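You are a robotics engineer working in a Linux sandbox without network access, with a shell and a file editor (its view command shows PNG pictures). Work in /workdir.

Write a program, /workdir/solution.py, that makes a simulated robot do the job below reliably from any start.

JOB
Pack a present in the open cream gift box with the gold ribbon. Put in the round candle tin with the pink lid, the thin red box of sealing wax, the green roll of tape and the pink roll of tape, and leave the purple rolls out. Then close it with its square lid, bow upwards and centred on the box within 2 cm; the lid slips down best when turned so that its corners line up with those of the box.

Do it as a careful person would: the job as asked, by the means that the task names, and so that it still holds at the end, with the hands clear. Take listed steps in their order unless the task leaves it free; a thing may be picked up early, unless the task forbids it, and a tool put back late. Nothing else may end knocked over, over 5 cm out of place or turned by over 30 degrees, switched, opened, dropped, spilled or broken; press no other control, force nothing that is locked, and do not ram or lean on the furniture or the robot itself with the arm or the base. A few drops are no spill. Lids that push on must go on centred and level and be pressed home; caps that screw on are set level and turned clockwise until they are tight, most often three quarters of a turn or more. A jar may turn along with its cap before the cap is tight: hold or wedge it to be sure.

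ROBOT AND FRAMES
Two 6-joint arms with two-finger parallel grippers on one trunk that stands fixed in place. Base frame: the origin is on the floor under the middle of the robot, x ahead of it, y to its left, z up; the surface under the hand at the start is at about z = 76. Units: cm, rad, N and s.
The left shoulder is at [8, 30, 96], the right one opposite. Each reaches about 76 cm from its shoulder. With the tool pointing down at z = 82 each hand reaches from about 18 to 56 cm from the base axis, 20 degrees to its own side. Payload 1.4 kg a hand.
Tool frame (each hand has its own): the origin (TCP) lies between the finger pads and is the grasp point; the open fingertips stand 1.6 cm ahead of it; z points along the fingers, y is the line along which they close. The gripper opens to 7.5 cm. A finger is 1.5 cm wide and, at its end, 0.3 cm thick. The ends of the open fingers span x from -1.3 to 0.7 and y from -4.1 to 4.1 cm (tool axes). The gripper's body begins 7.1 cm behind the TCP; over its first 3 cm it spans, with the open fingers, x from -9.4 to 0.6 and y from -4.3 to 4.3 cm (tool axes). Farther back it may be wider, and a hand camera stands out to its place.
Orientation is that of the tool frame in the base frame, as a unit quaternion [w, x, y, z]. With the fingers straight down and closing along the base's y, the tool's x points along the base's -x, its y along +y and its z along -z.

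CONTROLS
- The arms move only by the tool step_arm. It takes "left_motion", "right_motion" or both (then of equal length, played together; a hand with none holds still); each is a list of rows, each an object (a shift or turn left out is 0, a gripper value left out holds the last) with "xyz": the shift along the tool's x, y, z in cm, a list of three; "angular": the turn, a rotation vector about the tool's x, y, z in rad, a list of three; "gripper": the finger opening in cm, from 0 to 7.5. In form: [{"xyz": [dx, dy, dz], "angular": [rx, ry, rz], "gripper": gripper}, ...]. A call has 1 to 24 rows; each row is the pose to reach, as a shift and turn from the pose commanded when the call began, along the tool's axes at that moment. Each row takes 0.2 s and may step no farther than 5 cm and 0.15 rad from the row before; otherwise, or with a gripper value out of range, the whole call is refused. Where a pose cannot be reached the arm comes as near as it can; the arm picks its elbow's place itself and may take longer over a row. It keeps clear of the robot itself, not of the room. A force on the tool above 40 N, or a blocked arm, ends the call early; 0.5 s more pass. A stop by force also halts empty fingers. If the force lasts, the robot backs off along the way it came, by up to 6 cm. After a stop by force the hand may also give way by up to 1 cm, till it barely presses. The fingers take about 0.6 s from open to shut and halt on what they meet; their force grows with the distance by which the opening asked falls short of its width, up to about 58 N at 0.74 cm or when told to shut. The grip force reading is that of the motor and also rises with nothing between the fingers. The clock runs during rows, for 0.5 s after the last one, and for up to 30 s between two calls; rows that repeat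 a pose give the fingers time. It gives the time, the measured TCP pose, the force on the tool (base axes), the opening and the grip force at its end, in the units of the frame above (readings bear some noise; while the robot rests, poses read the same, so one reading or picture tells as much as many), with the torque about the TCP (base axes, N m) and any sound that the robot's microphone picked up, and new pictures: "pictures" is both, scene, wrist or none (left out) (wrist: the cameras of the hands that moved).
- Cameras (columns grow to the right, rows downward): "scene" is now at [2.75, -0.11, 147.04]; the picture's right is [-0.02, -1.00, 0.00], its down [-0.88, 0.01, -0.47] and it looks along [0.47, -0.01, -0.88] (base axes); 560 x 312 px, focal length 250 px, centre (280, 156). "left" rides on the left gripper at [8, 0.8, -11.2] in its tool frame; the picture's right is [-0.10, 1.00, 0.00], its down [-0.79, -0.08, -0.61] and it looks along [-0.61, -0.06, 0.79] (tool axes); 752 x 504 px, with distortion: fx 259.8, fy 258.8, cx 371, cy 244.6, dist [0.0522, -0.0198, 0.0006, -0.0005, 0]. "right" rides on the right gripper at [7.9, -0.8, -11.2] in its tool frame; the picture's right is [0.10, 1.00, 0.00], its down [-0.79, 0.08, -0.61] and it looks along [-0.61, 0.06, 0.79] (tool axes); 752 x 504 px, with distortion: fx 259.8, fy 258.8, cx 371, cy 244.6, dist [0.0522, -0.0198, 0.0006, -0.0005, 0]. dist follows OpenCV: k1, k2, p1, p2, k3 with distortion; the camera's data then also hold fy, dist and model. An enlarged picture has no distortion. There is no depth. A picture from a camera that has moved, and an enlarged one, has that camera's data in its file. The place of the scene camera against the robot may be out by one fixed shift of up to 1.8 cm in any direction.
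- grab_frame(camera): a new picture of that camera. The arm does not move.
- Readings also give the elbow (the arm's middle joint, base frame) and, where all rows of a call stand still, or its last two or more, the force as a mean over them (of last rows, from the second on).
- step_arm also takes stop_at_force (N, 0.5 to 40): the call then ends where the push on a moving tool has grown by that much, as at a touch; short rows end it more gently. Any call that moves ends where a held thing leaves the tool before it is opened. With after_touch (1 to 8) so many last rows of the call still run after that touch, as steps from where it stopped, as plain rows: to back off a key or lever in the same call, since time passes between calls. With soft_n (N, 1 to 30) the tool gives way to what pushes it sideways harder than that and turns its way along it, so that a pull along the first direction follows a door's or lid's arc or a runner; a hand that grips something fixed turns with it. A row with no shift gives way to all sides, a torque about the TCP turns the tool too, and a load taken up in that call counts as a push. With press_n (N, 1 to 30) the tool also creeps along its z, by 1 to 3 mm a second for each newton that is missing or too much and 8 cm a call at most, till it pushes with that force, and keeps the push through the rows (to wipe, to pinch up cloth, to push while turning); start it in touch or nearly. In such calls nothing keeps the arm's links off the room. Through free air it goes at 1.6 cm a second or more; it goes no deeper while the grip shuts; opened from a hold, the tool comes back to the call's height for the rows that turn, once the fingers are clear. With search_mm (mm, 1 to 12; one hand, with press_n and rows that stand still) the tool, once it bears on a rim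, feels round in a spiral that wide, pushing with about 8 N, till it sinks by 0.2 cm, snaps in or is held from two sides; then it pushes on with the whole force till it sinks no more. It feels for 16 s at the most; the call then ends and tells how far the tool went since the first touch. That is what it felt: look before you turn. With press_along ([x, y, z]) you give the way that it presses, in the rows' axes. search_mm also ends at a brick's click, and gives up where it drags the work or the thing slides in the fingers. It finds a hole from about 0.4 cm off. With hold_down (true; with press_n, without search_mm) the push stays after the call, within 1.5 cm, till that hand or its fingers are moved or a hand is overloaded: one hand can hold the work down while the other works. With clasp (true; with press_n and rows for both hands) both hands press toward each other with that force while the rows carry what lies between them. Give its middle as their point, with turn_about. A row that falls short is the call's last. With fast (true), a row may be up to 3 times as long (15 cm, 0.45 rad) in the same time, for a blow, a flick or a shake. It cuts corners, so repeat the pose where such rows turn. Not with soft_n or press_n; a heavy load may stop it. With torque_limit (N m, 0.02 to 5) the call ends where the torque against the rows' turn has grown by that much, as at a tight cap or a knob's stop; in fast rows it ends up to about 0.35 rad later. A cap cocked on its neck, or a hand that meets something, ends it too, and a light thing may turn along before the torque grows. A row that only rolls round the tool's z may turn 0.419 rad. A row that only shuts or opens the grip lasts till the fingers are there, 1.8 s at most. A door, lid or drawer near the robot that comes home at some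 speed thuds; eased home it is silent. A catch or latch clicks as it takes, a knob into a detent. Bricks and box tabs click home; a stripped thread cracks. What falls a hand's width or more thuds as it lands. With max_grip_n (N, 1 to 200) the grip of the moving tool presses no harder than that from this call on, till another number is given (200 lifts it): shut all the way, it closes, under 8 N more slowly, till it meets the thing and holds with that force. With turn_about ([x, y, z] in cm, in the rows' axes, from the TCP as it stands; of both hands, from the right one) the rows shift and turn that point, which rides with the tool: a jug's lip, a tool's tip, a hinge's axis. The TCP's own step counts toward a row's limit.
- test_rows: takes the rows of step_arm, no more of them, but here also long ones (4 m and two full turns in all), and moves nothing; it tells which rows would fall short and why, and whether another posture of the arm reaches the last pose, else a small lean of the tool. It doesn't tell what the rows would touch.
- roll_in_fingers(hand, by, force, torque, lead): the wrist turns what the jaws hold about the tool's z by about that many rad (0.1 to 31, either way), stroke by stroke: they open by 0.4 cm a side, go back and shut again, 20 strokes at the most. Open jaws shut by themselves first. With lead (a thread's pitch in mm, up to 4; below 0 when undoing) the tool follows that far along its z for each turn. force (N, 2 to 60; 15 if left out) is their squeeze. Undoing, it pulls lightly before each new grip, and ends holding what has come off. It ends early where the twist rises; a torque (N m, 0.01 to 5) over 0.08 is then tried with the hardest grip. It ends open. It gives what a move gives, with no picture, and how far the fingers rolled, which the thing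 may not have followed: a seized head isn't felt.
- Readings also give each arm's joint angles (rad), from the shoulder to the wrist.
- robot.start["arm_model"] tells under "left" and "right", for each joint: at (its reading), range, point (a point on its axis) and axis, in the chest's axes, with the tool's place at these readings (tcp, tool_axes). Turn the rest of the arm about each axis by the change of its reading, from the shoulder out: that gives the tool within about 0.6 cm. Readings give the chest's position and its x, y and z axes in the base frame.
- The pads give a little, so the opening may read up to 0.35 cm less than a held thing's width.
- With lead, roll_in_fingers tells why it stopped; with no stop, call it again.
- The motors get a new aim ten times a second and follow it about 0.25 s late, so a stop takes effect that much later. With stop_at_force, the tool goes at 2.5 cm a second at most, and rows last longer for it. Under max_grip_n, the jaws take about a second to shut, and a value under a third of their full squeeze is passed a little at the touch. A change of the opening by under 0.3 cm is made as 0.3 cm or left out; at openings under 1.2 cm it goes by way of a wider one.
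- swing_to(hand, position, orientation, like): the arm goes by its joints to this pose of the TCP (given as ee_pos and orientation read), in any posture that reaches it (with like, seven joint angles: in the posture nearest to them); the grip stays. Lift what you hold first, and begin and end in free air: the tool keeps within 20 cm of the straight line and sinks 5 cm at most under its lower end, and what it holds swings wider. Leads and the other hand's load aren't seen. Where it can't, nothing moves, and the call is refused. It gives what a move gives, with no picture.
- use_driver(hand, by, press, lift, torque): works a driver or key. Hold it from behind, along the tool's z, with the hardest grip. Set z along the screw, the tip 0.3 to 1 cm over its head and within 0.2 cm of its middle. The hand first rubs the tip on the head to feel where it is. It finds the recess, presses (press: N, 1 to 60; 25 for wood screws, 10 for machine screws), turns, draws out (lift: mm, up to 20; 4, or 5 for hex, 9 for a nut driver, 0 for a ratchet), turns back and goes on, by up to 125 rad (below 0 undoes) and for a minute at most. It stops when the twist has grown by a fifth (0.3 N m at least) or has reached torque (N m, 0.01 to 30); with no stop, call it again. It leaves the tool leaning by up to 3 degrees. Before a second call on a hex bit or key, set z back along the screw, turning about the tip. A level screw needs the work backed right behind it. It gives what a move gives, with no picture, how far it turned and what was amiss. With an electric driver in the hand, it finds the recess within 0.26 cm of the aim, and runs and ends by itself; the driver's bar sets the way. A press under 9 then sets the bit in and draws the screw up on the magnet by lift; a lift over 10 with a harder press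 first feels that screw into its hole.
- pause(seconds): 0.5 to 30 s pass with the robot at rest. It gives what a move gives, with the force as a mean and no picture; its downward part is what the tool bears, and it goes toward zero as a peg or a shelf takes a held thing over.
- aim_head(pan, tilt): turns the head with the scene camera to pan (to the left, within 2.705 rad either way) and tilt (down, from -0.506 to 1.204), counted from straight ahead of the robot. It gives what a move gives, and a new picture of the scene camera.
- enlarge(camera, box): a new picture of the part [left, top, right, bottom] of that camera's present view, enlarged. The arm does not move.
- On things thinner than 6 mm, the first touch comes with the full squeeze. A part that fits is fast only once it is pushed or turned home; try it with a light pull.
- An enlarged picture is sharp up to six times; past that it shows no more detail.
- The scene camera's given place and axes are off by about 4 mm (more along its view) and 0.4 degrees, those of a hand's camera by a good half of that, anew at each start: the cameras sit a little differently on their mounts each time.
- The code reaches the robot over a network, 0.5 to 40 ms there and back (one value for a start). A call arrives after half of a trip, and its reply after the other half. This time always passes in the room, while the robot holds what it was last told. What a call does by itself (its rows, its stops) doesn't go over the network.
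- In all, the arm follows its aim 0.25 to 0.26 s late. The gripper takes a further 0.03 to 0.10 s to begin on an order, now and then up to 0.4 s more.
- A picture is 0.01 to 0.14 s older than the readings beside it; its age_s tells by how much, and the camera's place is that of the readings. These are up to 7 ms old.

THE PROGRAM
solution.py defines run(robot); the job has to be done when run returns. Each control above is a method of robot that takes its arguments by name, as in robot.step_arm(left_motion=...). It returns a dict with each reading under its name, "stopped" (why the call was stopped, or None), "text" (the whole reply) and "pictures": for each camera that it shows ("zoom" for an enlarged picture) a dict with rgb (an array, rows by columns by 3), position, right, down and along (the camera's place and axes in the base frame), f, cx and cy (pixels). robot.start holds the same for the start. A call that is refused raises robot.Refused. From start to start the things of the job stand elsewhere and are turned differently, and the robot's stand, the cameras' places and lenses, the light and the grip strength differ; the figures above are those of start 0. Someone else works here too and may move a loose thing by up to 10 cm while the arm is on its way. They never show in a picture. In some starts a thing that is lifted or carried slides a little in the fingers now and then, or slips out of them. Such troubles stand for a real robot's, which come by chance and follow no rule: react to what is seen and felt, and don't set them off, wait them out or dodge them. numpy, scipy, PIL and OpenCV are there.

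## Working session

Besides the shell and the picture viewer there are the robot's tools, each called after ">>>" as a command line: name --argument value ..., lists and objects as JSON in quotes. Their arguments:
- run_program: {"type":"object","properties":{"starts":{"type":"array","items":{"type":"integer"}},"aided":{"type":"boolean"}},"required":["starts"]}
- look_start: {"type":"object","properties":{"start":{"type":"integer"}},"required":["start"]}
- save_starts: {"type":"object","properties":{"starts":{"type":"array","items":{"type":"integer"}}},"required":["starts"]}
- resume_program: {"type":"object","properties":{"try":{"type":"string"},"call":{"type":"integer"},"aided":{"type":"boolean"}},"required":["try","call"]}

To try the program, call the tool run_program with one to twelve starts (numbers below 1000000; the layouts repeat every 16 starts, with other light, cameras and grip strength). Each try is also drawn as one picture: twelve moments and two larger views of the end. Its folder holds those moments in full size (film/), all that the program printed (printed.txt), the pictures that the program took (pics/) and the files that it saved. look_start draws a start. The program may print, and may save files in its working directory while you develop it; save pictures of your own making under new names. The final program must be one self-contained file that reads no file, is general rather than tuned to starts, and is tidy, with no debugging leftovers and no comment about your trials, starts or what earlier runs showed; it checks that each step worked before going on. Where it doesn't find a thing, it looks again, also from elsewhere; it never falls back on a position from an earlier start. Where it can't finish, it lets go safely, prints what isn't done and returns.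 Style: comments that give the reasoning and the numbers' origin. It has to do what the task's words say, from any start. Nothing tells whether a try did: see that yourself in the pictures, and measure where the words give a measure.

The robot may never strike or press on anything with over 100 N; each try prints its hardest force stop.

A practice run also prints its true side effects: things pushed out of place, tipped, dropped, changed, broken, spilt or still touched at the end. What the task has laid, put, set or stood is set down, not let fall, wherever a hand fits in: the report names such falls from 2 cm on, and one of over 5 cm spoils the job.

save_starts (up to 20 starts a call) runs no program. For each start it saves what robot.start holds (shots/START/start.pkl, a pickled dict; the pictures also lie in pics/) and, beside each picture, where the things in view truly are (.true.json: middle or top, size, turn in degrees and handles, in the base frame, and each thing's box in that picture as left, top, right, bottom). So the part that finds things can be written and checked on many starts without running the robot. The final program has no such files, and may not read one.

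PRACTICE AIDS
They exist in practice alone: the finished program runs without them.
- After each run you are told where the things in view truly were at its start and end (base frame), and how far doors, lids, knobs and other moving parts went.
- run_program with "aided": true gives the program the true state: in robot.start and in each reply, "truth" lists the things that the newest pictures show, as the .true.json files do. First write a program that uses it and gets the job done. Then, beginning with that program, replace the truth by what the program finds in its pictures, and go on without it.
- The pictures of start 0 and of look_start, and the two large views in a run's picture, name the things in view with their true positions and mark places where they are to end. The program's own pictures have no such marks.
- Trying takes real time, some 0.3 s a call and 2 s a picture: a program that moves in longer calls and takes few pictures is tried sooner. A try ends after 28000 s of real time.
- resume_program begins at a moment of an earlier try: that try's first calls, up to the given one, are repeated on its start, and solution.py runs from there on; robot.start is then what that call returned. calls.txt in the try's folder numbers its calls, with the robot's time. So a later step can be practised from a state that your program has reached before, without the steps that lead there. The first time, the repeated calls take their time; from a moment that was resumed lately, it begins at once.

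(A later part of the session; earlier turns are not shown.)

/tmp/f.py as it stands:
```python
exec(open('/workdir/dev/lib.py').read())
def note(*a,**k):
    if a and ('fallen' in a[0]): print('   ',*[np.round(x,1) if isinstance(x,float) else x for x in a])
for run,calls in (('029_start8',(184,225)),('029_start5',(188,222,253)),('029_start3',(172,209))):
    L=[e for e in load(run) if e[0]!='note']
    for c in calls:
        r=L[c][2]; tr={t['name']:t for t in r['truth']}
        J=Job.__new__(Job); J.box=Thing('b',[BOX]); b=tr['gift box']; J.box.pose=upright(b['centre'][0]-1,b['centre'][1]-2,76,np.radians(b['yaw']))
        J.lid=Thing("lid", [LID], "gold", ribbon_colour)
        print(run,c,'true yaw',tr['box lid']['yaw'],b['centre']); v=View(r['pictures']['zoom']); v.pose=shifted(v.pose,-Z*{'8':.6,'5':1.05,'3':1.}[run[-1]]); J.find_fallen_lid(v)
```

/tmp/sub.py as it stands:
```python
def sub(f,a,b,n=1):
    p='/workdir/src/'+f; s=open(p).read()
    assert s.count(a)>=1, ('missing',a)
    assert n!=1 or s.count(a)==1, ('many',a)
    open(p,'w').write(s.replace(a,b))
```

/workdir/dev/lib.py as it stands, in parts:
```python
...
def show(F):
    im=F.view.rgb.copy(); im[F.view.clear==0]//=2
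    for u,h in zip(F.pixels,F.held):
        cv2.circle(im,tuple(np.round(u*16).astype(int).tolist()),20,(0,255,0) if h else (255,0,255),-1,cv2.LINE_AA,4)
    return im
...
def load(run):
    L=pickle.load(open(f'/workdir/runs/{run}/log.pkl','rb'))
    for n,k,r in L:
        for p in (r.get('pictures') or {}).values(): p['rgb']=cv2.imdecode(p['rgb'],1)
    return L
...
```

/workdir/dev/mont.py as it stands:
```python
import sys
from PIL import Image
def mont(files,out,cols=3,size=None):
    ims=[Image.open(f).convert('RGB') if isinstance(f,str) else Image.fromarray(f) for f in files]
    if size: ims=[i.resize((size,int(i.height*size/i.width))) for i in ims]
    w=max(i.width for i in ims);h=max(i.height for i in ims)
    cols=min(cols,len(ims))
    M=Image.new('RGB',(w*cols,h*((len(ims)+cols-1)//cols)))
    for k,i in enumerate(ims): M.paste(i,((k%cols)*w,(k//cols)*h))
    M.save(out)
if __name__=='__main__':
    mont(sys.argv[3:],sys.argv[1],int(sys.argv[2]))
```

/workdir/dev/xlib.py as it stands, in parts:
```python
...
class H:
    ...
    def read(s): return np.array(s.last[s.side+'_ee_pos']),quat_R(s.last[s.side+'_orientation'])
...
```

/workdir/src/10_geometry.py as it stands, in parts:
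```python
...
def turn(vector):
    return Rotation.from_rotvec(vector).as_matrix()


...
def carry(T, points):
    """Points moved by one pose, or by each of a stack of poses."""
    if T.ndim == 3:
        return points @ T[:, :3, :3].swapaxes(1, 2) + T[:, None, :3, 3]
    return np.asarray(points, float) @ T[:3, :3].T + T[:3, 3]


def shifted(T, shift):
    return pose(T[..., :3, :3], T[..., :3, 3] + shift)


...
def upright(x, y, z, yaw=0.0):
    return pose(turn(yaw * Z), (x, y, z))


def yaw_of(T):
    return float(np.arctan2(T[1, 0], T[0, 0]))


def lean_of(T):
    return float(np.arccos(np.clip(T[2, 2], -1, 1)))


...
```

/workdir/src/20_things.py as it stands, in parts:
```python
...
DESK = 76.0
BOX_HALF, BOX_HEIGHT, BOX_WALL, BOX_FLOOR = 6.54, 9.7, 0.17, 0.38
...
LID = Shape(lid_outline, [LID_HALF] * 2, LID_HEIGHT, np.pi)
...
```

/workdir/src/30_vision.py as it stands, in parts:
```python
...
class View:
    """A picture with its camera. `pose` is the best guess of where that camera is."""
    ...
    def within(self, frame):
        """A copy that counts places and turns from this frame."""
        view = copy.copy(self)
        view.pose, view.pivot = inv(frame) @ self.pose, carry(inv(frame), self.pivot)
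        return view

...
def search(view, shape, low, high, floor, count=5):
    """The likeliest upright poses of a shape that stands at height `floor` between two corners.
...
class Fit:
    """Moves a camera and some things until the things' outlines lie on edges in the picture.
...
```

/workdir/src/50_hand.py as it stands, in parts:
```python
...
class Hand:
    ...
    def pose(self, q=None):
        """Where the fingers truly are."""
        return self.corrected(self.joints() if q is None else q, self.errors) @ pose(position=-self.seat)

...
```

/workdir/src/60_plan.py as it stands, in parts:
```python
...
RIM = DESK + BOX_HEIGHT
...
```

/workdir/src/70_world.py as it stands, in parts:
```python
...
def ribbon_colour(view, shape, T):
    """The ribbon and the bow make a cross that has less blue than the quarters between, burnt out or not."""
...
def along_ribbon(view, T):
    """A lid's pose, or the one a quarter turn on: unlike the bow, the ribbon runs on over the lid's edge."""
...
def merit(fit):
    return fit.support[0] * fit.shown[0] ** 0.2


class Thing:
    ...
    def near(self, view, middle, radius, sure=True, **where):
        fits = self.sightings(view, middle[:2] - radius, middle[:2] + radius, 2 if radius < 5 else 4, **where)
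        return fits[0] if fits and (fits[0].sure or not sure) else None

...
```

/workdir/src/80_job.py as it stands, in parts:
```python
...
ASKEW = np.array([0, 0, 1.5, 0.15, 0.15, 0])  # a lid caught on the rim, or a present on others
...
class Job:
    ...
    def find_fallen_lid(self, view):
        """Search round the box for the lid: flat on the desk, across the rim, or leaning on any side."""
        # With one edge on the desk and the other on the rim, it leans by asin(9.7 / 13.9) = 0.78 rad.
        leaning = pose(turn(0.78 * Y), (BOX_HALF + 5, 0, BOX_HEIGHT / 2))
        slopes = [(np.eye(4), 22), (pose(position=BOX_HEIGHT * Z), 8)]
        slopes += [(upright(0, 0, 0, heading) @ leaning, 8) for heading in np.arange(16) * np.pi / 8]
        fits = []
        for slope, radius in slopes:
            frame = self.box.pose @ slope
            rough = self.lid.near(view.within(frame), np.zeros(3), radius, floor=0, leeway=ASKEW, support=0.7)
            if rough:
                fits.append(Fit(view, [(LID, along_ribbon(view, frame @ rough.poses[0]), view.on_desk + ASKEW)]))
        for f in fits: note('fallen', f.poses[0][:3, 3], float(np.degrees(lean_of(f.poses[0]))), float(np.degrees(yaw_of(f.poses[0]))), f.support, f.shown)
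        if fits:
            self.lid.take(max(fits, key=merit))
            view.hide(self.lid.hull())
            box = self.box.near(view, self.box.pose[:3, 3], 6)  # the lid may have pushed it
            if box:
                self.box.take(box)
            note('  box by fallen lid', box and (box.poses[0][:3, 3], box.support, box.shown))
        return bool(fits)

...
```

```bash
cd /workdir && sed -n 290,540p src/80_job.py
```

```text
    def relay(self, hand, cost, placing):
        """Set the load down on the desk, once at most, if another grasp would place it much better."""
        thing, best = hand.load, min(placing, key=placing.get)
        if thing in self.relayed or cost < placing[best] + RELAY:
            return False
        detour, frame = plan_relay(hand, *best, self.obstacles())
        note('RELAY', float(cost), float(placing[best]), float(detour), frame[:3, 3], best[0].side)
        if detour > min(cost - placing[best], 1):
            return False
        self.relayed.add(thing)
        self.set_down(hand, frame)
        return True

    def set_down(self, hand, frame):
        """Carry the load to this pose on the desk."""
        self.clear_for(hand)
        hand.travel(shifted(frame, 3 * Z) @ hand.grip)
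        self.check_hold(hand)
        self.lower(hand, frame)

    def lower(self, hand, frame):
        """Stand the load at this pose, which lies below it, and draw the hand back."""
        thing = hand.load
        hand.enter(shifted(frame, 0.1 * Z) @ hand.grip, 0.3, 2, sink=0.3)
        lying = hand.pose() @ inv(hand.grip)
        thing.pose = upright(*lying[:2, 3], frame[2, 3], yaw_of(lying))
        hand.let_go(min(width_of(thing.shape) + 2.2, OPEN))
        hand.back_out()

    def pick(self, hand, thing, tilt):
        """Grasp a thing and lift it clear. The fingers come down 1.1 cm clear of it on each side."""
        self.clear_for(hand)
        shape, grip = thing.shape, grip_on(thing.shape, tilt)
        opening = min(width_of(shape) + 2.2, OPEN)
        frame = plan_pick(hand, shape, thing.pose, tilt, self.obstacles(thing))[1]
        own = inv(thing.pose) @ frame @ grip
        # Come down in stages and look again at each, since the thing may be moved meanwhile.
        hand.travel(thing.pose @ shifted(own, 7 * Z), opening)
        self.spot(hand.look(), thing)
        hand.enter(thing.pose @ shifted(own, 2.6 * Z), 0.3, sink=0.3)
        self.spot(hand.look(), thing)
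        hand.settle(thing.pose @ shifted(own, 2.6 * Z), 0.2, sink=0.3)
        if hand.enter(thing.pose @ own, 0.15)[2] > 0.5:
            raise Setback(f"the fingers didn't come down round the {thing.name}")
        held = hand.shut()
        note('shut', thing.name, held, hand.reply[hand.side + '_finger_force'])
        if abs(held - width_of(shape) + 0.2) > 0.6:
            hand.let_go(opening)
            raise Setback(f"the fingers missed the {thing.name}")
        # The fingers have centred it between them.
        reached = grip @ inv(thing.pose @ own) @ hand.pose()
        hand.load, hand.grip = thing, pose(grip[:3, :3], reached[:3, 3] * [1, 0, 1])
        hand.origin, hand.way_out, thing.pose = thing.pose @ own @ inv(grip), [], None
        self.check_hold(hand)
        # What hangs by its very top would fall on the way: it goes back, to be taken anew.
        for T, pace in ((shifted(hand.pose(), 3 * Z), 1.0), (hand.aloft(shifted(hand.pose(), 3 * Z)), 2.0)):
            hand.glide(T, pace=pace)
            if self.check_hold(hand):
                self.lower(hand, hand.origin)
                raise Setback(f"the {thing.name} slid down in the fingers")

    def put_in(self, hand):
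        """Set the load down in the box, and look whether it lies there."""
        thing, shape = hand.load, hand.load.shape
        self.clear_for(hand)
        cost, frame, entry = plan_place(hand, shape, hand.grip, self.box.pose, self.contents())
        note('plan', float(cost), frame[:3, 3], entry)
        if cost > 1.5 * RELAY and self.relay(hand, cost, self.placing_costs(thing)):
            return

        def tool(share):  # at this share of the way from the thing's place up to the rim
            return self.box.pose @ shifted(frame, share * entry) @ hand.grip

        # Look at the box from a little back and above, where the load hides less of it.
        hand.travel(shifted(tool(1), 2 * Z + 4 * np.cross(Z, tool(1)[:3, 1])))
        self.spot_box_past_load(hand)
        hand.glide(shifted(tool(1), 2 * Z))  # stay high over the rim, in case the load has slid down
        hand.glide(tool(1))
        hand.settle(tool(1), 0.25)
        self.spot_box_past_load(hand)
        hand.settle(tool(1), 0.2)
        # Little settling on the last leg, where it would wind the arm up against what it touches.
        for share, tolerance, tries in ((0.6, 0.2, 3), (0.3, 0.2, 3), (0.1, 0.2, 2), (0, 0.45, 1)):
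            miss = hand.enter(tool(share), tolerance, tries, sink=0.6)
            if np.linalg.norm(miss) > 1.0:  # friction alone holds the hand off by up to 0.7 cm
                note('BLOCKED', share, miss)
                break
        lying = inv(self.box.pose) @ hand.pose() @ inv(hand.grip)
        if lying[2, 3] > frame[2, 3] + 2.5:
            raise Setback(f"the {thing.name} caught on the way in")
        note('release', lying[:3, 3], miss, hand.opening())
        self.mark_packed(thing, lying)
        opening = width_of(shape) + RELEASE
        hand.let_go(opening)
        if hand.opening() < opening - 0.12:  # the fingers bear on the box's walls and would lift it
            hand.let_go(opening - 0.3)
        hand.back_out()
        if not self.look_into_box(thing):
            print(f"The {thing.name} was let go inside the box, but can't be made out there.")
        elif thing not in self.packed:
            raise Setback(f"the {thing.name} lies beside the box")

    def pack(self, thing):
        """Bring a present into the box from wherever it is: on the desk, or in a hand already."""
        if not self.holder(thing) and (thing.pose is None or self.over_box(thing.pose)):
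            thing.pose = None  # it isn't on the desk: it may have slipped into the box
            if not self.look_into_box(thing):
                raise Setback(f"the {thing.name} isn't to be seen")
            if thing in self.packed:
                return
        if not self.holder(thing):
            hand, tilt = self.choose(thing)
            self.pick(hand, thing, tilt)
        self.put_in(self.holder(thing))

    def lid_way(self, hand, grip):
        """The cost of setting the lid on with this grip, and the lid's poses on the way.

        The lid has only 0.17 cm of play a side, and the arm wobbles by as much. So it goes on
        corner first, wide of the box, and draws first one and then the other of that corner's
        walls against the box, which squares the box to it. It keeps on drawing while it is
        levelled, so that all the play is at the far walls as they pass the rim.
        """
        plans = []
        for quarter, corner in np.ndindex(4, 4):
            a, b = self.box.pose[:3, :3] @ SIDES[corner], self.box.pose[:3, :3] @ SIDES[corner - 1]
            seat = self.box.pose @ upright(0, 0, BOX_HEIGHT, quarter * np.pi / 2)
            way = np.array([nudge(np.r_[out_a * a + out_b * b - depth * Z, lean * np.cross(Z, a + b) / np.sqrt(2)],
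                                  seat[:3, 3] + LID_HALF * (a + b)) @ seat for out_a, out_b, depth, lean in LID_WAY])
            outward = (seat[:3, 3] - hand.chain.base)[:2]
            # Pressed down, the arm gives way outward: with the near corner first, that helps.
            cost = (strain(hand, way @ grip).max() + 0.05 * (hand.solve(way @ grip)[0][:, 5] ** 2).max()
                    + 0.1 * (a + b)[:2] @ outward / np.linalg.norm(outward))
            if self.box_home is not None:  # a try that fails leaves the box drawn 2.5 cm aside
                cost += 0.5 * tightness(4.5 - np.linalg.norm(self.box.pose[:3, 3] - 1.8 * (a + b) - self.box_home))
            plans.append((cost, way))
        return min(plans, key=lambda plan: plan[0])

    def close(self):
        """Fetch the lid, put it on, and look with the head's camera whether it sits right."""
        if not self.holder(self.lid):
            if self.lid.pose is None and not any(map(self.find_fallen_lid, self.views_over_box())):
                raise Setback("the lid isn't to be seen")
            hand, tilt = self.choose(self.lid)
            if self.lid.pose[2, 3] < DESK + 1:
                # The lid will hide the box, so the hand looks at it first, from about where it will be.
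                self.clear_for(hand)
                T = self.lid_way(hand, grip_on(LID, tilt))[1][-1] @ grip_on(LID, tilt)
                with contextlib.suppress(ShortFall):
                    hand.travel(shifted(T, 6 * Z + 4 * np.cross(Z, T[:3, 1])), OPEN)
                self.spot(hand.look(), self.box)
            self.pick(hand, self.lid, tilt)
        hand = self.holder(self.lid)
        if self.relay(hand, self.lid_way(hand, hand.grip)[0], self.placing_costs(self.lid)):
            return
        if self.box_home is None:
            self.box_home = self.box.pose[:3, 3]
        self.put_lid_on(hand)
        self.lid.pose = hand.pose() @ inv(hand.grip)
        hand.let_go(4)
        hand.back_out()
        self.survey()
        if not self.closed:
            raise Setback("the lid doesn't sit right")

    def put_lid_on(self, hand):
        """Lead the held lid along its way. Where the hand stays too high, the lid has met the rim."""
        self.clear_for(hand)
        over, down, *drawing, level, sunk, seated = self.lid_way(hand, hand.grip)[1]
        hand.travel(shifted(over, 1.5 * Z) @ hand.grip)
        self.check_hold(hand)
        width = hand.opening()
        hand.glide(over @ hand.grip)
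        hand.settle(over @ hand.grip, 0.15)
        hand.way_out = [shifted(hand.pose(), 2 * Z)]
        for T in (down, *drawing):
            while True:
                hand.glide(T @ hand.grip, pace=0.3)
                miss = hand.settle(T @ hand.grip, 0.2, 2)
                note('lid step', miss, hand.opening())
                if hand.opening() > width - 0.08:
                    break
                # The fingers have closed further: the knot has turned between them.
                self.check_hold(hand)
                width = hand.opening()
            if miss[2] > 0.55:
                raise Setback("the lid's corner came down on the rim")
        # Levelled in one call, so that the pull on the box doesn't slacken on the way.
        hand.play(hand.line(hand.pose(), level @ hand.grip, 0.25)
                  + hand.line(level @ hand.grip, sunk @ hand.grip, 0.25))
        hand.way_out = [shifted(hand.pose(), 3 * Z)]
        self.check_hold(hand)
        note('lid sunk', difference(hand.pose() @ inv(hand.grip), sunk))
        if carry(hand.pose() @ inv(hand.grip), LID.foot)[:, 2].max() > RIM - 0.7:
            raise Setback("the lid caught on the rim")
        # The lid's walls take the box back to where it stood.
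        hand.glide(seated @ hand.grip, pace=0.4)
        hand.settle(seated @ hand.grip, 0.25, 1)
        hand.way_out = [shifted(hand.pose(), 4 * Z)]

    def work(self):
        """Do whatever is still to be done."""
        reply = self.robot.pause(seconds=1.0)  # what has slipped comes to rest
        for hand in self.hands:
            hand.reply = reply
            if hand.load and not hand.holds():
                hand.load = None
            hand.back_out()
        if not self.surveyed:
            self.survey()
        for hand in self.hands[::-1]:
            if not hand.calibrated:
                self.calibrate(hand)
        for thing in self.presents:
            while thing not in self.packed:
                self.pack(thing)
        while not self.closed:
            self.close()

    def give_up(self):
        """Put back what the hands hold, draw them off, and tell what is left undone."""
        for hand in self.hands:
            try:
                hand.back_out()
                if hand.load:
                    self.set_down(hand, hand.origin)
                hand.park()
            except (Setback, self.robot.Refused) as setback:
                print(f"The {hand.side} hand couldn't be cleared:", setback)
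        undone = [f"the {thing.name} isn't in the box" for thing in self.presents if thing not in self.packed]
        print("Not done:", "; ".join(undone + ["the box isn't closed"]))


def run(robot):
    """Do the job, and after each setback look again and go on from what is seen."""
    job = Job(robot)
    for count in range(1, SETBACKS + 1):
        try:
            job.work()
            print("Done: the four presents are in the box and its lid is on.")
            return
        except (Setback, robot.Refused) as setback:
            note('SETBACK', setback)
            print("Looking again:", str(setback).split(";")[0][:80])
            job.surveyed = False
            if count % 5 == 0:  # so many setbacks may come from a bad calibration
                for hand in job.hands:
                    hand.calibrated &= bool(hand.load) or job.box_home is not None
    job.give_up()
```

```bash
cd /workdir && cat dev/lib.py && time python3 /tmp/f.py
```

```text
import glob,pickle,sys,json
import numpy as np
np.set_printoptions(precision=2,suppress=True,linewidth=170)
sys.path.insert(0,'/workdir/dev')
from mont import mont
for f in sorted(glob.glob('/workdir/src/*.py')): exec(compile(open(f).read(),f,'exec'))
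def show(F):
    im=F.view.rgb.copy(); im[F.view.clear==0]//=2
    for u,h in zip(F.pixels,F.held):
        cv2.circle(im,tuple(np.round(u*16).astype(int).tolist()),20,(0,255,0) if h else (255,0,255),-1,cv2.LINE_AA,4)
    return im
def start_of(s): return pickle.load(open(f'/workdir/shots/{s}/start.pkl','rb'))
def truth_of(s):
    th={}
    for c in ('scene','left','right'):
        for t in json.load(open(f'/workdir/shots/{s}/pics/000_{c}.true.json'))['things']: th[(t['name'],tuple(t.get('centre',[0])))]=t
    return list(th.values())
SH={'gift box':BOX,'box lid':LID,'washi tape roll':TAPE,'rose tin lid':TIN,'sealing wax box':WAX}
def true_things(tr):
    return [(SH[t['name']],upright(*t['centre'][:2],76,np.radians(t['yaw']+90))) for t in tr if t['name'] in SH]
def note(*a,**k): pass
def load(run):
    L=pickle.load(open(f'/workdir/runs/{run}/log.pkl','rb'))
    for n,k,r in L:
        for p in (r.get('pictures') or {}).values(): p['rgb']=cv2.imdecode(p['rgb'],1)
    return L
class Fake:
    def __init__(s,start): s.start=start
029_start8 184 true yaw 12.0 [39.0, -10.4, 80.8]
    fallen [ 36.86 -21.45  81.11] 45.2 11.9 [0.79] [1.]
    fallen [ 36.83 -21.43  81.18] 45.3 11.9 [0.79] [1.]
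      box by fallen lid (array([ 37.73, -10.3 ,  75.99]), array([0.97]), array([0.78]))
029_start8 225 true yaw 5.0 [38.9, -9.2, 80.8]
029_start5 188 true yaw 176.0 [55.3, -7.7, 80.8]
    fallen [ 52.72 -19.94  80.9 ] 45.2 -4.0 [0.74] [1.]
    fallen [ 52.73 -19.94  80.89] 45.2 -4.0 [0.74] [1.]
      box by fallen lid (array([54.31, -8.82, 75.92]), array([0.97]), array([0.82]))
029_start5 222 true yaw 167.0 [55.0, -7.3, 80.8]
    fallen [ 51.6  -16.88  83.26] 48.6 -12.2 [0.64] [1.]
      box by fallen lid (array([54.03, -8.41, 75.93]), array([1.]), array([0.73]))
029_start5 253 true yaw 166.0 [55.4, -5.6, 80.8]
    fallen [ 53.06 -15.66  81.04] 46.4 -13.5 [0.78] [1.]
      box by fallen lid (array([54.41, -6.72, 75.95]), array([1.]), array([0.73]))
029_start3 172 true yaw 180.0 [53.2, -6.9, 80.8]
    fallen [ 49.3  -15.79  84.35] 48.7 0.8 [0.65] [1.]
      box by fallen lid (array([52.23, -6.87, 75.81]), array([0.98]), array([0.7]))
029_start3 209 true yaw 177.0 [53.3, -5.9, 80.8]
    fallen [ 48.25 -13.77  86.44] 50.7 -1.4 [0.68] [1.]
      box by fallen lid (array([52.27, -5.95, 75.84]), array([0.99]), array([0.66]))
real	0m12.733s
user	0m12.801s
sys	0m0.116s
```

```bash
cd /workdir && cat > /tmp/f2.py <<'E'
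exec(open('/workdir/dev/lib.py').read())
ims=[]
for run,calls in (('029_start8',(184,225)),('029_start5',(188,222,253)),('029_start3',(172,209))):
    L=[e for e in load(run) if e[0]!='note']
    for c in calls:
        r=L[c][2]; tr={t['name']:t for t in r['truth']}
        b=tr['gift box']; bp=upright(b['centre'][0]-1,b['centre'][1]-2,76,np.radians(b['yaw']))
        lid=Thing("lid", [LID], "gold", ribbon_colour)
        view=View(r['pictures']['zoom']); view.pose=shifted(view.pose,-Z*{'8':.6,'5':1.05,'3':1.}[run[-1]])
        print(run,c,tr['box lid']['centre'],tr['box lid']['yaw'])
        leaning = pose(turn(0.78 * Y), (BOX_HALF + 5, 0, BOX_HEIGHT / 2))
        best=None
        for k,heading in enumerate(np.arange(16) * np.pi / 8):
            frame=bp@upright(0,0,0,heading)@leaning
            v=view.within(frame)
            for T in search(v,LID,np.array([-8,-8]),np.array([8,8]),0,4):
                f=Fit(view,[(LID,frame@T,view.on_desk+ASKEW)],reach=1.25)
                s0=f.support[0]
                if s0>0.5:
                    f=Fit(view,[(LID,along_ribbon(view,f.poses[0]),view.on_desk+ASKEW)],reach=1.25)
                    s1=f.support[0]
                    f=Fit(view,[(LID,f.poses[0],view.on_desk+ASKEW)],reach=1.25)
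                    print('   ',k,T[:2,3],round(s0,2),round(s1,2),f.support,f.poses[0][:3,3],round(np.degrees(lean_of(f.poses[0]))),round(np.degrees(yaw_of(f.poses[0]))),'low',round(carry(f.poses[0],LID.hull)[:,2].min(),1),ribbon_colour(view,LID,f.poses[0]))
                    if best is None or f.support[0]>best.support[0]: best=f
        if best: ims.append(show(best))
cv2.imwrite('/tmp/a.png',np.vstack([np.hstack((ims+[ims[0]*0]*3)[i:i+3]) for i in (0,3,6)])[...,::-1])
E
python3 /tmp/f2.py
```

```text
029_start8 184 [38.7, -23.5, 82.8] 12.0
    9 [-4.2 -0.3] 0.79 0.79 [0.79] [ 36.91 -21.49  81.02] 45 12 low 76.1 gold
    10 [-5.7 -4.2] 0.85 0.79 [0.79] [ 36.91 -21.49  81.02] 45 12 low 76.1 gold
    10 [-5.7 -4.2] 0.79 0.79 [0.78] [ 36.91 -21.49  81.02] 45 12 low 76.1 gold
    10 [-6.9 -4.5] 0.53 0.79 [0.79] [ 36.86 -21.45  81.11] 45 12 low 76.1 gold
    10 [3.6 8.7] 0.51 0.39 [0.39] [ 49.15 -25.54  78.06] 38 126 low 72.8 None
    11 [-9.  -7.5] 0.54 0.59 [0.79] [ 36.53 -21.23  81.76] 46 12 low 76.8 gold
    12 [ 8.7 -1.2] 0.66 0.62 [0.6] [ 51.73 -24.83  74.52] 44 118 low 67.9 None
    13 [ 8.7 -8.4] 0.59 0.53 [0.53] [ 52.81 -25.61  73.7 ] 50 149 low 67.8 None
    13 [ 8.4 -7.5] 0.69 0.61 [0.74] [ 53.27 -24.1   73.98] 53 -20 low 68.3 None
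    13 [ 5.7 -7.8] 0.58 0.62 [0.59] [ 51.16 -24.83  76.07] 51 152 low 70.2 None
    14 [ 2.4 -9. ] 0.53 0.49 [0.48] [ 52.19 -20.23  79.44] 45 80 low 73.2 None
    15 [-9.  -8.4] 0.55 0.46 [0.47] [ 47.08 -18.17  87.5 ] 43 -163 low 81.7 None
029_start8 225 [38.3, -21.3, 82.8] 5.0
    9 [-5.7 -1.2] 0.64 0.8 [0.8] [ 36.68 -19.22  81.09] 45 5 low 76.1 gold
    9 [-5.4 -1.2] 0.59 0.8 [0.8] [ 36.68 -19.22  81.09] 45 5 low 76.1 gold
    10 [-8.4 -4.8] 0.77 0.8 [0.8] [ 36.69 -19.22  81.07] 45 5 low 76.1 gold
    10 [-8.1 -4.8] 0.7 0.8 [0.8] [ 36.69 -19.22  81.08] 45 5 low 76.1 gold
    10 [-8.4 -4.2] 0.55 0.79 [0.8] [ 36.66 -19.2   81.14] 45 -175 low 76.1 gold
    10 [-7.5 -5.1] 0.57 0.8 [0.8] [ 36.67 -19.21  81.11] 45 5 low 76.1 gold
    11 [5.1 3.3] 0.68 0.56 [0.58] [ 48.64 -23.99  77.02] 45 139 low 72.1 None
    12 [ 8.4 -2.1] 0.65 0.49 [0.55] [ 50.65 -23.73  74.07] 50 150 low 68.0 None
    12 [8.7 0. ] 0.53 0.49 [0.49] [ 52.   -21.93  74.88] 45 137 low 69.5 None
    13 [ 6.3 -9. ] 0.51 0.5 [0.49] [ 50.62 -24.36  75.9 ] 45 67 low 70.7 None
    13 [ 8.7 -9. ] 0.62 0.73 [0.74] [ 53.03 -23.86  74.13] 53 -20 low 68.5 None
    13 [ 8.7 -9. ] 0.52 0.57 [0.56] [ 51.75 -24.79  74.39] 46 74 low 69.2 None
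029_start5 188 [53.6, -20.7, 82.8] 176.0
    0 [-2.7 -2.7] 0.82 0.74 [0.74] [ 52.76 -19.95  80.85] 45 -4 low 75.9 gold
    0 [-2.7 -2.7] 0.74 0.74 [0.74] [ 52.76 -19.95  80.85] 45 -4 low 75.9 gold
    0 [-3.6 -3. ] 0.76 0.72 [0.72] [ 51.2  -18.83  83.39] 43 175 low 78.2 gold
    0 [-2.7  0. ] 0.59 0.68 [0.7] [ 51.38 -18.93  83.12] 43 175 low 78.0 gold
    1 [-3.9 -2.7] 0.55 0.55 [0.62] [ 53.8  -19.4   82.28] 45 69 low 76.1 gold
    1 [-5.7  3.6] 0.63 0.6 [0.56] [ 60.22 -14.93  85.76] 53 169 low 78.1 None
    1 [-4.8 -4.5] 0.56 0.6 [0.59] [ 52.69 -19.25  82.2 ] 43 76 low 76.6 gold
    2 [7.2 4.5] 0.62 0.7 [0.72] [ 69.18 -18.77  75.13] 50 64 low 68.6 None
    2 [1.8 2.7] 0.68 0.61 [0.44] [ 65.19 -17.44  78.54] 48 156 low 71.9 None
    2 [-4.5  8.7] 0.62 0.64 [0.7] [67.09 -8.57 83.47] 50 54 low 76.2 None
    2 [-9.  -1.5] 0.57 0.57 [0.58] [ 57.29 -13.5   87.06] 47 167 low 80.5 None
    11 [-9.   1.8] 0.52 0.6 [0.61] [48.61 -9.   88.  ] 36 179 low 83.9 None
    11 [-9.   1.5] 0.57 0.53 [0.61] [48.67 -9.   88.26] 42 -1 low 83.6 None
    12 [-9.  -0.9] 0.58 0.58 [0.58] [48.81 -9.04 88.23] 47 180 low 83.0 None
    12 [-9.  -0.9] 0.56 0.58 [0.57] [48.81 -9.04 88.23] 47 0 low 83.0 None
    13 [-9. -3.] 0.59 0.6 [0.61] [48.41 -8.99 87.96] 30 90 low 84.4 None
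    15 [-2.4  1.2] 0.82 0.74 [0.74] [ 52.76 -19.95  80.85] 45 -4 low 75.9 gold
    15 [-2.4  1.2] 0.74 0.74 [0.74] [ 52.76 -19.95  80.84] 45 -4 low 75.9 gold
    15 [-4.2  3.6] 0.51 0.47 [0.47] [ 54.68 -19.29  83.31] 53 10 low 75.5 gold
029_start5 222 [53.4, -18.2, 82.9] 167.0
    0 [-6.  -3.6] 0.76 0.78 [0.77] [ 52.87 -17.42  80.98] 46 167 low 75.9 gold
    0 [-6.3 -3.6] 0.75 0.78 [0.77] [ 52.87 -17.42  80.97] 46 -13 low 75.9 gold
    0 [-5.7 -3.9] 0.78 0.78 [0.77] [ 52.87 -17.42  80.97] 46 -13 low 75.9 gold
    2 [-6.   8.4] 0.56 0.5 [0.63] [65.33 -9.56 85.68] 57 49 low 77.9 gold
    5 [-9.  3.] 0.55 0.42 [0.57] [58.56 -4.43 88.54] 44 179 low 83.2 None
    11 [-9.   1.8] 0.52 0.53 [0.53] [49.22 -9.12 87.34] 48 -112 low 80.4 gold
    11 [-9.   2.1] 0.51 0.51 [0.51] [48.46 -8.61 88.01] 39 177 low 83.5 None
    12 [-9.  0.] 0.51 0.51 [0.51] [48.47 -8.61 88.03] 40 177 low 83.5 None
    12 [-9.  -0.6] 0.55 0.51 [0.51] [48.45 -8.61 88.13] 41 -3 low 83.5 None
    13 [-9.  -2.4] 0.53 0.52 [0.52] [48.58 -8.62 88.14] 46 -3 low 82.9 None
    15 [-4.8  1.5] 0.72 0.79 [0.77] [ 52.86 -17.42  80.98] 46 -13 low 75.9 gold
    15 [-5.1 -1.2] 0.57 0.74 [0.78] [ 52.81 -17.4   81.06] 46 -12 low 76.0 gold
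    15 [-4.8  1.2] 0.65 0.78 [0.77] [ 52.86 -17.42  80.98] 46 -13 low 75.9 gold
029_start5 253 [53.6, -16.5, 82.9] 166.0
    0 [-5.7 -3.6] 0.75 0.78 [0.78] [ 53.1  -15.68  80.99] 46 166 low 75.9 gold
    0 [-5.7 -3.6] 0.78 0.78 [0.78] [ 53.11 -15.68  80.98] 46 -14 low 75.9 gold
    0 [-5.4 -3.9] 0.82 0.78 [0.78] [ 53.1  -15.68  80.99] 46 -14 low 75.9 gold
    0 [-4.8 -3.6] 0.78 0.78 [0.78] [ 53.11 -15.68  80.98] 46 -14 low 75.9 gold
    2 [-9.   0.6] 0.58 0.68 [0.7] [ 58.62 -10.94  88.08] 54 167 low 80.4 None
    2 [3.  4.8] 0.51 0.49 [0.46] [ 66.6  -13.06  78.44] 46 46 low 71.6 None
    3 [-9.  -7.5] 0.55 0.53 [0.57] [ 55.95 -16.65  87.  ] 44 159 low 81.3 None
    5 [-2.1  7.2] 0.57 0.62 [0.54] [61.64  2.69 82.43] 50 102 low 75.9 None
    5 [-9.   8.1] 0.51 0.65 [0.63] [56.43  2.52 87.62] 45 102 low 82.2 None
    5 [0.  7.2] 0.56 0.49 [0.58] [62.89  3.55 80.5 ] 43 107 low 75.0 None
    11 [-9.   2.1] 0.51 0.52 [0.5] [49.37 -7.4  87.26] 42 -109 low 81.1 gold
    13 [-9.  -1.8] 0.52 0.49 [0.47] [48.99 -7.15 88.14] 52 -5 low 82.6 None
    13 [-9.  -2.1] 0.53 0.48 [0.49] [48.95 -7.13 88.2 ] 52 -5 low 82.6 None
    15 [-4.8  1.5] 0.68 0.78 [0.78] [ 53.09 -15.67  81.  ] 46 -13 low 75.9 gold
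    15 [-4.8 -1.2] 0.62 0.57 [0.78] [ 52.84 -15.59  81.33] 47 -13 low 76.2 gold
    15 [-4.5  1.2] 0.61 0.78 [0.78] [ 53.1  -15.67  81.  ] 46 -14 low 75.9 gold
029_start3 172 [52.3, -18.8, 82.8] 180.0
    0 [-5.4 -0.9] 0.61 0.56 [0.56] [ 48.02 -15.63  84.81] 50 6 low 77.8 gold
    0 [-5.1  1.2] 0.73 0.86 [0.86] [ 51.51 -16.85  80.36] 46 0 low 75.3 gold
    0 [-5.1  0.9] 0.67 0.86 [0.86] [ 51.51 -16.84  80.37] 46 0 low 75.3 gold
    1 [-7.5 -4.8] 0.7 0.66 [0.66] [ 48.62 -15.47  85.51] 49 1 low 79.7 gold
    1 [-7.5 -4.5] 0.65 0.66 [0.66] [ 48.61 -15.46  85.53] 50 1 low 79.8 gold
    1 [-7.2 -4.2] 0.6 0.65 [0.66] [ 48.57 -15.45  85.59] 50 -179 low 79.8 gold
    3 [-1.5  0.6] 0.51 0.51 [0.48] [ 59.29 -15.88  82.41] 37 45 low 77.3 None
    3 [-0.9  8.7] 0.62 0.61 [0.62] [ 65.81 -10.74  82.51] 48 58 low 75.2 None
    4 [-6.6 -9. ] 0.67 0.57 [0.55] [ 54.39 -20.56  85.24] 42 50 low 79.6 None
    4 [ 0. -9.] 0.68 0.59 [0.6] [ 58.66 -22.61  80.17] 39 45 low 74.7 None
    4 [-3.3 -9. ] 0.59 0.57 [0.57] [ 57.24 -20.94  82.58] 44 61 low 77.0 None
    4 [ 2.1 -9. ] 0.63 0.63 [0.62] [ 60.81 -22.25  78.28] 45 57 low 72.5 None
    5 [-5.1 -9. ] 0.57 0.43 [0.56] [ 60.45 -18.59  85.06] 42 56 low 78.9 None
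    5 [ 0.  -1.2] 0.59 0.76 [0.74] [ 64.24 -10.53  81.27] 47 154 low 74.8 None
    6 [-0.3 -8.1] 0.65 0.65 [0.64] [ 66.16 -12.84  80.96] 43 -169 low 75.8 None
    6 [-3.3 -7.2] 0.69 0.62 [0.63] [ 63.48 -13.35  83.52] 42 -165 low 78.7 None
    6 [ 8.7 -8.4] 0.56 0.52 [0.53] [ 72.33 -10.06  74.79] 47 -168 low 69.5 None
    7 [-0.3 -8.7] 0.59 0.51 [0.45] [66.37 -7.17 80.96] 48 -172 low 73.7 None
    7 [-9.   7.2] 0.53 0.47 [0.47] [50.91 -0.37 86.94] 47 -172 low 80.5 None
    8 [-6.9 -7.5] 0.62 0.57 [0.58] [62.06 -5.07 85.07] 44 136 low 78.8 None
    11 [-8.7 -0.3] 0.55 0.53 [0.52] [47.72 -5.06 88.04] 55 163 low 81.1 None
029_start3 209 [52.4, -17.2, 82.8] 177.0
    0 [-6.   0.9] 0.53 0.66 [0.86] [ 51.35 -15.1   80.81] 46 -2 low 75.8 gold
    0 [-6.6 -2.4] 0.58 0.59 [0.57] [ 47.22 -13.77  86.15] 52 -63 low 78.7 gold
    0 [-5.7 -0.3] 0.65 0.67 [0.86] [ 51.3  -15.08  80.88] 46 -2 low 75.8 gold
    1 [-8.7 -4.8] 0.74 0.68 [0.66] [ 48.41 -13.84  86.19] 50 -1 low 80.3 gold
    1 [-7.5 -4.2] 0.64 0.66 [0.66] [ 48.82 -14.01  85.49] 50 178 low 79.7 gold
    2 [-4.8  1.8] 0.53 0.55 [0.7] [ 56.27 -14.13  84.77] 57 42 low 76.7 None
    2 [3.6 5.4] 0.51 0.53 [0.49] [ 62.17 -18.85  78.62] 51 36 low 71.2 None
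    2 [-8.7  8.7] 0.59 0.59 [0.62] [62.32 -9.74 87.38] 47 63 low 80.3 None
    2 [-0.3  3.9] 0.52 0.53 [0.53] [ 59.9  -16.97  81.23] 47 40 low 74.4 None
    3 [ 7.2 -2.1] 0.65 0.57 [0.53] [ 61.97 -22.04  76.54] 42 47 low 71.3 None
    3 [0. 0.] 0.52 0.58 [0.61] [ 60.3  -17.54  81.39] 49 53 low 75.3 None
    3 [7.8 0.3] 0.62 0.6 [0.66] [ 63.96 -20.51  76.05] 48 44 low 69.9 None
    4 [-0.3 -3. ] 0.52 0.51 [0.59] [ 61.19 -15.6   81.28] 44 68 low 76.1 None
    4 [ 6.6 -9. ] 0.67 0.68 [0.51] [ 64.03 -22.63  76.05] 49 -10 low 70.3 None
    4 [-0.3  7.5] 0.66 0.53 [0.54] [65.69 -5.47 80.36] 40 159 low 75.8 None
    5 [-9.   8.1] 0.53 0.66 [0.5] [57.66  0.31 87.53] 45 -175 low 82.3 None
    5 [ 8.7 -4.2] 0.76 0.8 [0.8] [ 70.57 -11.03  74.82] 46 168 low 69.0 None
    5 [0.  8.1] 0.56 0.66 [0.64] [63.43  2.19 81.65] 45 -159 low 75.7 None
    5 [-8.7 -9. ] 0.56 0.45 [0.39] [ 57.02 -17.31  87.91] 43 77 low 82.6 None
    6 [-3.  -7.2] 0.67 0.62 [0.61] [ 63.96 -12.87  82.92] 41 -162 low 78.2 None
    6 [ 8.7 -8.4] 0.53 0.6 [0.72] [72.12 -8.87 75.37] 46 -171 low 70.3 None
    6 [-8.4 -5.7] 0.56 0.67 [0.68] [ 60.16 -12.71  86.73] 42 106 low 82.0 None
    7 [-2.7 -7.8] 0.53 0.44 [0.57] [65.39 -6.09 82.98] 45 -180 low 76.5 None
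    7 [ 1.5 -8.7] 0.55 0.51 [0.58] [67.44 -5.21 80.24] 48 -159 low 74.4 None
    7 [1.5 8.7] 0.55 0.56 [0.55] [54.39  7.78 79.88] 46 131 low 74.2 None
    10 [-9.  3.] 0.55 0.59 [0.61] [47.17 -4.25 88.74] 68 4 low 80.0 None
```

```bash
cd /workdir && cat /tmp/sub.py && python3 - <<'E'
import sys; sys.path.insert(0,'/tmp')
from sub import sub
sub('src/80_job.py','''        # With one edge on the desk and the other on the rim, it leans by asin(9.7 / 13.9) = 0.78 rad.
        leaning = pose(turn(0.78 * Y), (BOX_HALF + 5, 0, BOX_HEIGHT / 2))
        slopes = [(np.eye(4), 22), (pose(position=BOX_HEIGHT * Z), 8)]
        slopes += [(upright(0, 0, 0, heading) @ leaning, 8) for heading in np.arange(16) * np.pi / 8]
        fits = []
        for slope, radius in slopes:
            frame = self.box.pose @ slope
            rough = self.lid.near(view.within(frame), np.zeros(3), radius, floor=0, leeway=ASKEW, support=0.7)
            if rough:
                fits.append(Fit(view, [(LID, along_ribbon(view, frame @ rough.poses[0]), view.on_desk + ASKEW)]))
''','''        # With one edge on the desk and the other on the rim, it leans by asin(9.7 / 13.9) = 0.78 rad.
        # Its middle is then 2.5 to 5 cm from the wall, as the rim reaches more or less far into it.
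        leaning = pose(turn(0.78 * Y), (BOX_HALF + 3.7, 0, BOX_HEIGHT / 2))
        slopes = [(np.eye(4), 22, DESK), (pose(position=BOX_HEIGHT * Z), 8, RIM - 1)]  # pose, radius, lowest point
        slopes += [(upright(0, 0, 0, heading) @ leaning, 8, DESK) for heading in np.arange(16) * np.pi / 8]
        fits = []
        for slope, radius, lowest in slopes:
            frame = self.box.pose @ slope
            for rough in search(view.within(frame), LID, np.full(2, -radius), np.full(2, radius), 0, 4):
                T = frame @ rough
                for _ in range(3):  # along the line of sight the guess may be off by more than one fit mends
                    fit = Fit(view, [(LID, along_ribbon(view, T), view.on_desk + ASKEW)], reach=1.25)
                    T = fit.poses[0]
                if (merit(fit) > 0.7 and ribbon_colour(view, LID, T)
                        and abs(carry(T, LID.foot)[:, 2].min() - lowest) < 1.5):
                    fits.append(fit)
''')
E
time python3 /tmp/f.py
```

```text
def sub(f,a,b,n=1):
    p='/workdir/src/'+f; s=open(p).read()
    assert s.count(a)>=1, ('missing',a)
    assert n!=1 or s.count(a)==1, ('many',a)
    open(p,'w').write(s.replace(a,b))
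029_start8 184 true yaw 12.0 [39.0, -10.4, 80.8]
    fallen [ 36.86 -21.45  81.11] 45.2 11.9 [0.79] [1.]
    fallen [ 36.83 -21.43  81.18] 45.3 11.9 [0.79] [1.]
      box by fallen lid (array([ 37.73, -10.3 ,  75.99]), array([0.97]), array([0.78]))
029_start8 225 true yaw 5.0 [38.9, -9.2, 80.8]
029_start5 188 true yaw 176.0 [55.3, -7.7, 80.8]
    fallen [ 52.72 -19.94  80.9 ] 45.2 -4.0 [0.74] [1.]
    fallen [ 52.73 -19.94  80.89] 45.2 -4.0 [0.74] [1.]
      box by fallen lid (array([54.31, -8.82, 75.92]), array([0.97]), array([0.82]))
029_start5 222 true yaw 167.0 [55.0, -7.3, 80.8]
    fallen [ 51.6  -16.88  83.26] 48.6 -12.2 [0.64] [1.]
      box by fallen lid (array([54.03, -8.41, 75.93]), array([1.]), array([0.73]))
029_start5 253 true yaw 166.0 [55.4, -5.6, 80.8]
    fallen [ 53.06 -15.66  81.04] 46.4 -13.5 [0.78] [1.]
      box by fallen lid (array([54.41, -6.72, 75.95]), array([1.]), array([0.73]))
029_start3 172 true yaw 180.0 [53.2, -6.9, 80.8]
    fallen [ 49.3  -15.79  84.35] 48.7 0.8 [0.65] [1.]
      box by fallen lid (array([52.23, -6.87, 75.81]), array([0.98]), array([0.7]))
029_start3 209 true yaw 177.0 [53.3, -5.9, 80.8]
    fallen [ 48.25 -13.77  86.44] 50.7 -1.4 [0.68] [1.]
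      box by fallen lid (array([52.27, -5.95, 75.84]), array([0.99]), array([0.66]))Traceback (most recent call last):
  File "<stdin>", line 3, in <module>
  File "/tmp/sub.py", line 2, in sub
    p='/workdir/src/'+f; s=open(p).read()
                           ~~~~^^^
FileNotFoundError: [Errno 2] No such file or directory: '/workdir/src/src/80_job.py'

real	0m14.149s
user	0m14.084s
sys	0m0.206s
```

```bash
cd /workdir && python3 - <<'E'
import sys; sys.path.insert(0,'/tmp')
from sub import sub
sub('80_job.py','''        # With one edge on the desk and the other on the rim, it leans by asin(9.7 / 13.9) = 0.78 rad.
        leaning = pose(turn(0.78 * Y), (BOX_HALF + 5, 0, BOX_HEIGHT / 2))
        slopes = [(np.eye(4), 22), (pose(position=BOX_HEIGHT * Z), 8)]
        slopes += [(upright(0, 0, 0, heading) @ leaning, 8) for heading in np.arange(16) * np.pi / 8]
        fits = []
        for slope, radius in slopes:
            frame = self.box.pose @ slope
            rough = self.lid.near(view.within(frame), np.zeros(3), radius, floor=0, leeway=ASKEW, support=0.7)
            if rough:
                fits.append(Fit(view, [(LID, along_ribbon(view, frame @ rough.poses[0]), view.on_desk + ASKEW)]))
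''','''        # With one edge on the desk and the other on the rim, it leans by asin(9.7 / 13.9) = 0.78 rad.
        # Its middle is then 2.5 to 5 cm from the wall, as the rim reaches more or less far into it.
        leaning = pose(turn(0.78 * Y), (BOX_HALF + 3.7, 0, BOX_HEIGHT / 2))
        slopes = [(np.eye(4), 22, DESK), (pose(position=BOX_HEIGHT * Z), 8, RIM - 1)]  # pose, radius, lowest point
        slopes += [(upright(0, 0, 0, heading) @ leaning, 8, DESK) for heading in np.arange(16) * np.pi / 8]
        fits = []
        for slope, radius, lowest in slopes:
            frame = self.box.pose @ slope
            for rough in search(view.within(frame), LID, np.full(2, -radius), np.full(2, radius), 0, 4):
                T = frame @ rough
                for _ in range(3):  # along the line of sight the guess may be off by more than one fit mends
                    fit = Fit(view, [(LID, along_ribbon(view, T), view.on_desk + ASKEW)], reach=1.25)
                    T = fit.poses[0]
                if (merit(fit) > 0.7 and ribbon_colour(view, LID, T)
                        and abs(carry(T, LID.foot)[:, 2].min() - lowest) < 1.5):
                    fits.append(fit)
''')
E
time python3 /tmp/f.py
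```

```text
029_start8 184 true yaw 12.0 [39.0, -10.4, 80.8]
    fallen [ 36.92 -21.49  81.  ] 45.2 11.8 [0.78] [1.]
    fallen [ 36.91 -21.49  81.01] 45.2 11.8 [0.79] [1.]
    fallen [ 36.91 -21.49  81.01] 45.2 11.8 [0.79] [1.]
    fallen [ 36.88 -21.47  81.07] 45.2 -168.2 [0.79] [1.]
    fallen [ 36.62 -21.29  81.6 ] 45.5 12.3 [0.79] [1.]
      box by fallen lid (array([ 37.73, -10.3 ,  75.99]), array([0.97]), array([0.78]))
029_start8 225 true yaw 5.0 [38.9, -9.2, 80.8]
    fallen [ 36.7  -19.23  81.04] 45.4 4.6 [0.8] [1.]
    fallen [ 36.7  -19.23  81.04] 45.4 4.6 [0.8] [1.]
    fallen [ 36.7  -19.23  81.05] 45.4 4.6 [0.8] [1.]
    fallen [ 36.7  -19.23  81.05] 45.4 4.6 [0.8] [1.]
    fallen [ 36.68 -19.21  81.09] 45.4 -175.4 [0.8] [1.]
    fallen [ 36.68 -19.21  81.09] 45.4 4.6 [0.8] [1.]
    fallen [ 36.34 -19.    81.78] 45.8 -174.8 [0.8] [1.]
      box by fallen lid (array([37.64, -9.13, 75.99]), array([0.97]), array([0.73]))
029_start5 188 true yaw 176.0 [55.3, -7.7, 80.8]
    fallen [ 52.76 -19.95  80.84] 45.1 175.9 [0.74] [1.]
    fallen [ 52.76 -19.95  80.84] 45.1 -4.1 [0.74] [1.]
    fallen [ 52.76 -19.95  80.84] 45.1 -4.1 [0.74] [1.]
    fallen [ 52.76 -19.95  80.84] 45.1 -4.1 [0.74] [1.]
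      box by fallen lid (array([54.31, -8.82, 75.92]), array([0.97]), array([0.82]))
029_start5 222 true yaw 167.0 [55.0, -7.3, 80.8]
    fallen [ 52.88 -17.43  80.96] 46.4 167.5 [0.77] [1.]
    fallen [ 52.88 -17.43  80.96] 46.4 -12.5 [0.77] [1.]
    fallen [ 52.89 -17.43  80.95] 46.3 167.5 [0.77] [1.]
    fallen [ 52.88 -17.43  80.96] 46.4 -12.5 [0.77] [1.]
    fallen [ 52.88 -17.43  80.96] 46.4 -12.5 [0.77] [1.]
    fallen [ 52.69 -17.35  81.22] 46.6 -12.4 [0.79] [1.]
    fallen [ 52.88 -17.43  80.96] 46.4 -12.5 [0.77] [1.]
      box by fallen lid (array([54.03, -8.41, 75.93]), array([1.]), array([0.73]))
029_start5 253 true yaw 166.0 [55.4, -5.6, 80.8]
    fallen [ 53.11 -15.68  80.98] 46.3 166.5 [0.78] [1.]
    fallen [ 53.11 -15.68  80.98] 46.3 -13.5 [0.78] [1.]
    fallen [ 53.11 -15.68  80.98] 46.3 166.5 [0.78] [1.]
    fallen [ 53.11 -15.68  80.98] 46.3 -13.5 [0.78] [1.]
    fallen [ 53.1  -15.68  81.  ] 46.4 -13.5 [0.78] [1.]
    fallen [ 53.03 -15.65  81.09] 46.4 -13.4 [0.78] [1.]
    fallen [ 53.1  -15.68  81.  ] 46.4 -13.5 [0.78] [1.]
      box by fallen lid (array([54.41, -6.72, 75.95]), array([1.]), array([0.73]))
029_start3 172 true yaw 180.0 [53.2, -6.9, 80.8]
    fallen [ 51.52 -16.85  80.36] 45.6 0.0 [0.86] [1.]
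    fallen [ 51.52 -16.85  80.36] 45.6 0.0 [0.86] [1.]
    fallen [ 51.51 -16.85  80.36] 45.6 0.0 [0.86] [1.]
    fallen [ 51.55 -16.86  80.31] 45.6 -0.0 [0.86] [1.]
    fallen [ 51.55 -16.86  80.31] 45.6 -0.0 [0.86] [1.]
    fallen [ 51.51 -16.85  80.36] 45.6 -180.0 [0.86] [1.]
      box by fallen lid (array([52.23, -6.87, 75.81]), array([0.98]), array([0.7]))
029_start3 209 true yaw 177.0 [53.3, -5.9, 80.8]
    fallen [ 51.71 -15.22  80.33] 45.6 -2.7 [0.86] [1.]
    fallen [ 51.71 -15.22  80.32] 45.6 177.3 [0.86] [1.]
    fallen [ 51.49 -15.15  80.62] 45.8 -2.5 [0.86] [1.]
    fallen [ 51.73 -15.23  80.3 ] 45.6 -2.7 [0.86] [1.]
    fallen [ 51.73 -15.23  80.3 ] 45.6 -2.7 [0.86] [1.]
    fallen [ 51.37 -15.11  80.78] 45.9 177.6 [0.86] [1.]
      box by fallen lid (array([52.26, -5.95, 75.84]), array([0.99]), array([0.66]))
real	0m20.055s
user	0m19.991s
sys	0m0.157s
```

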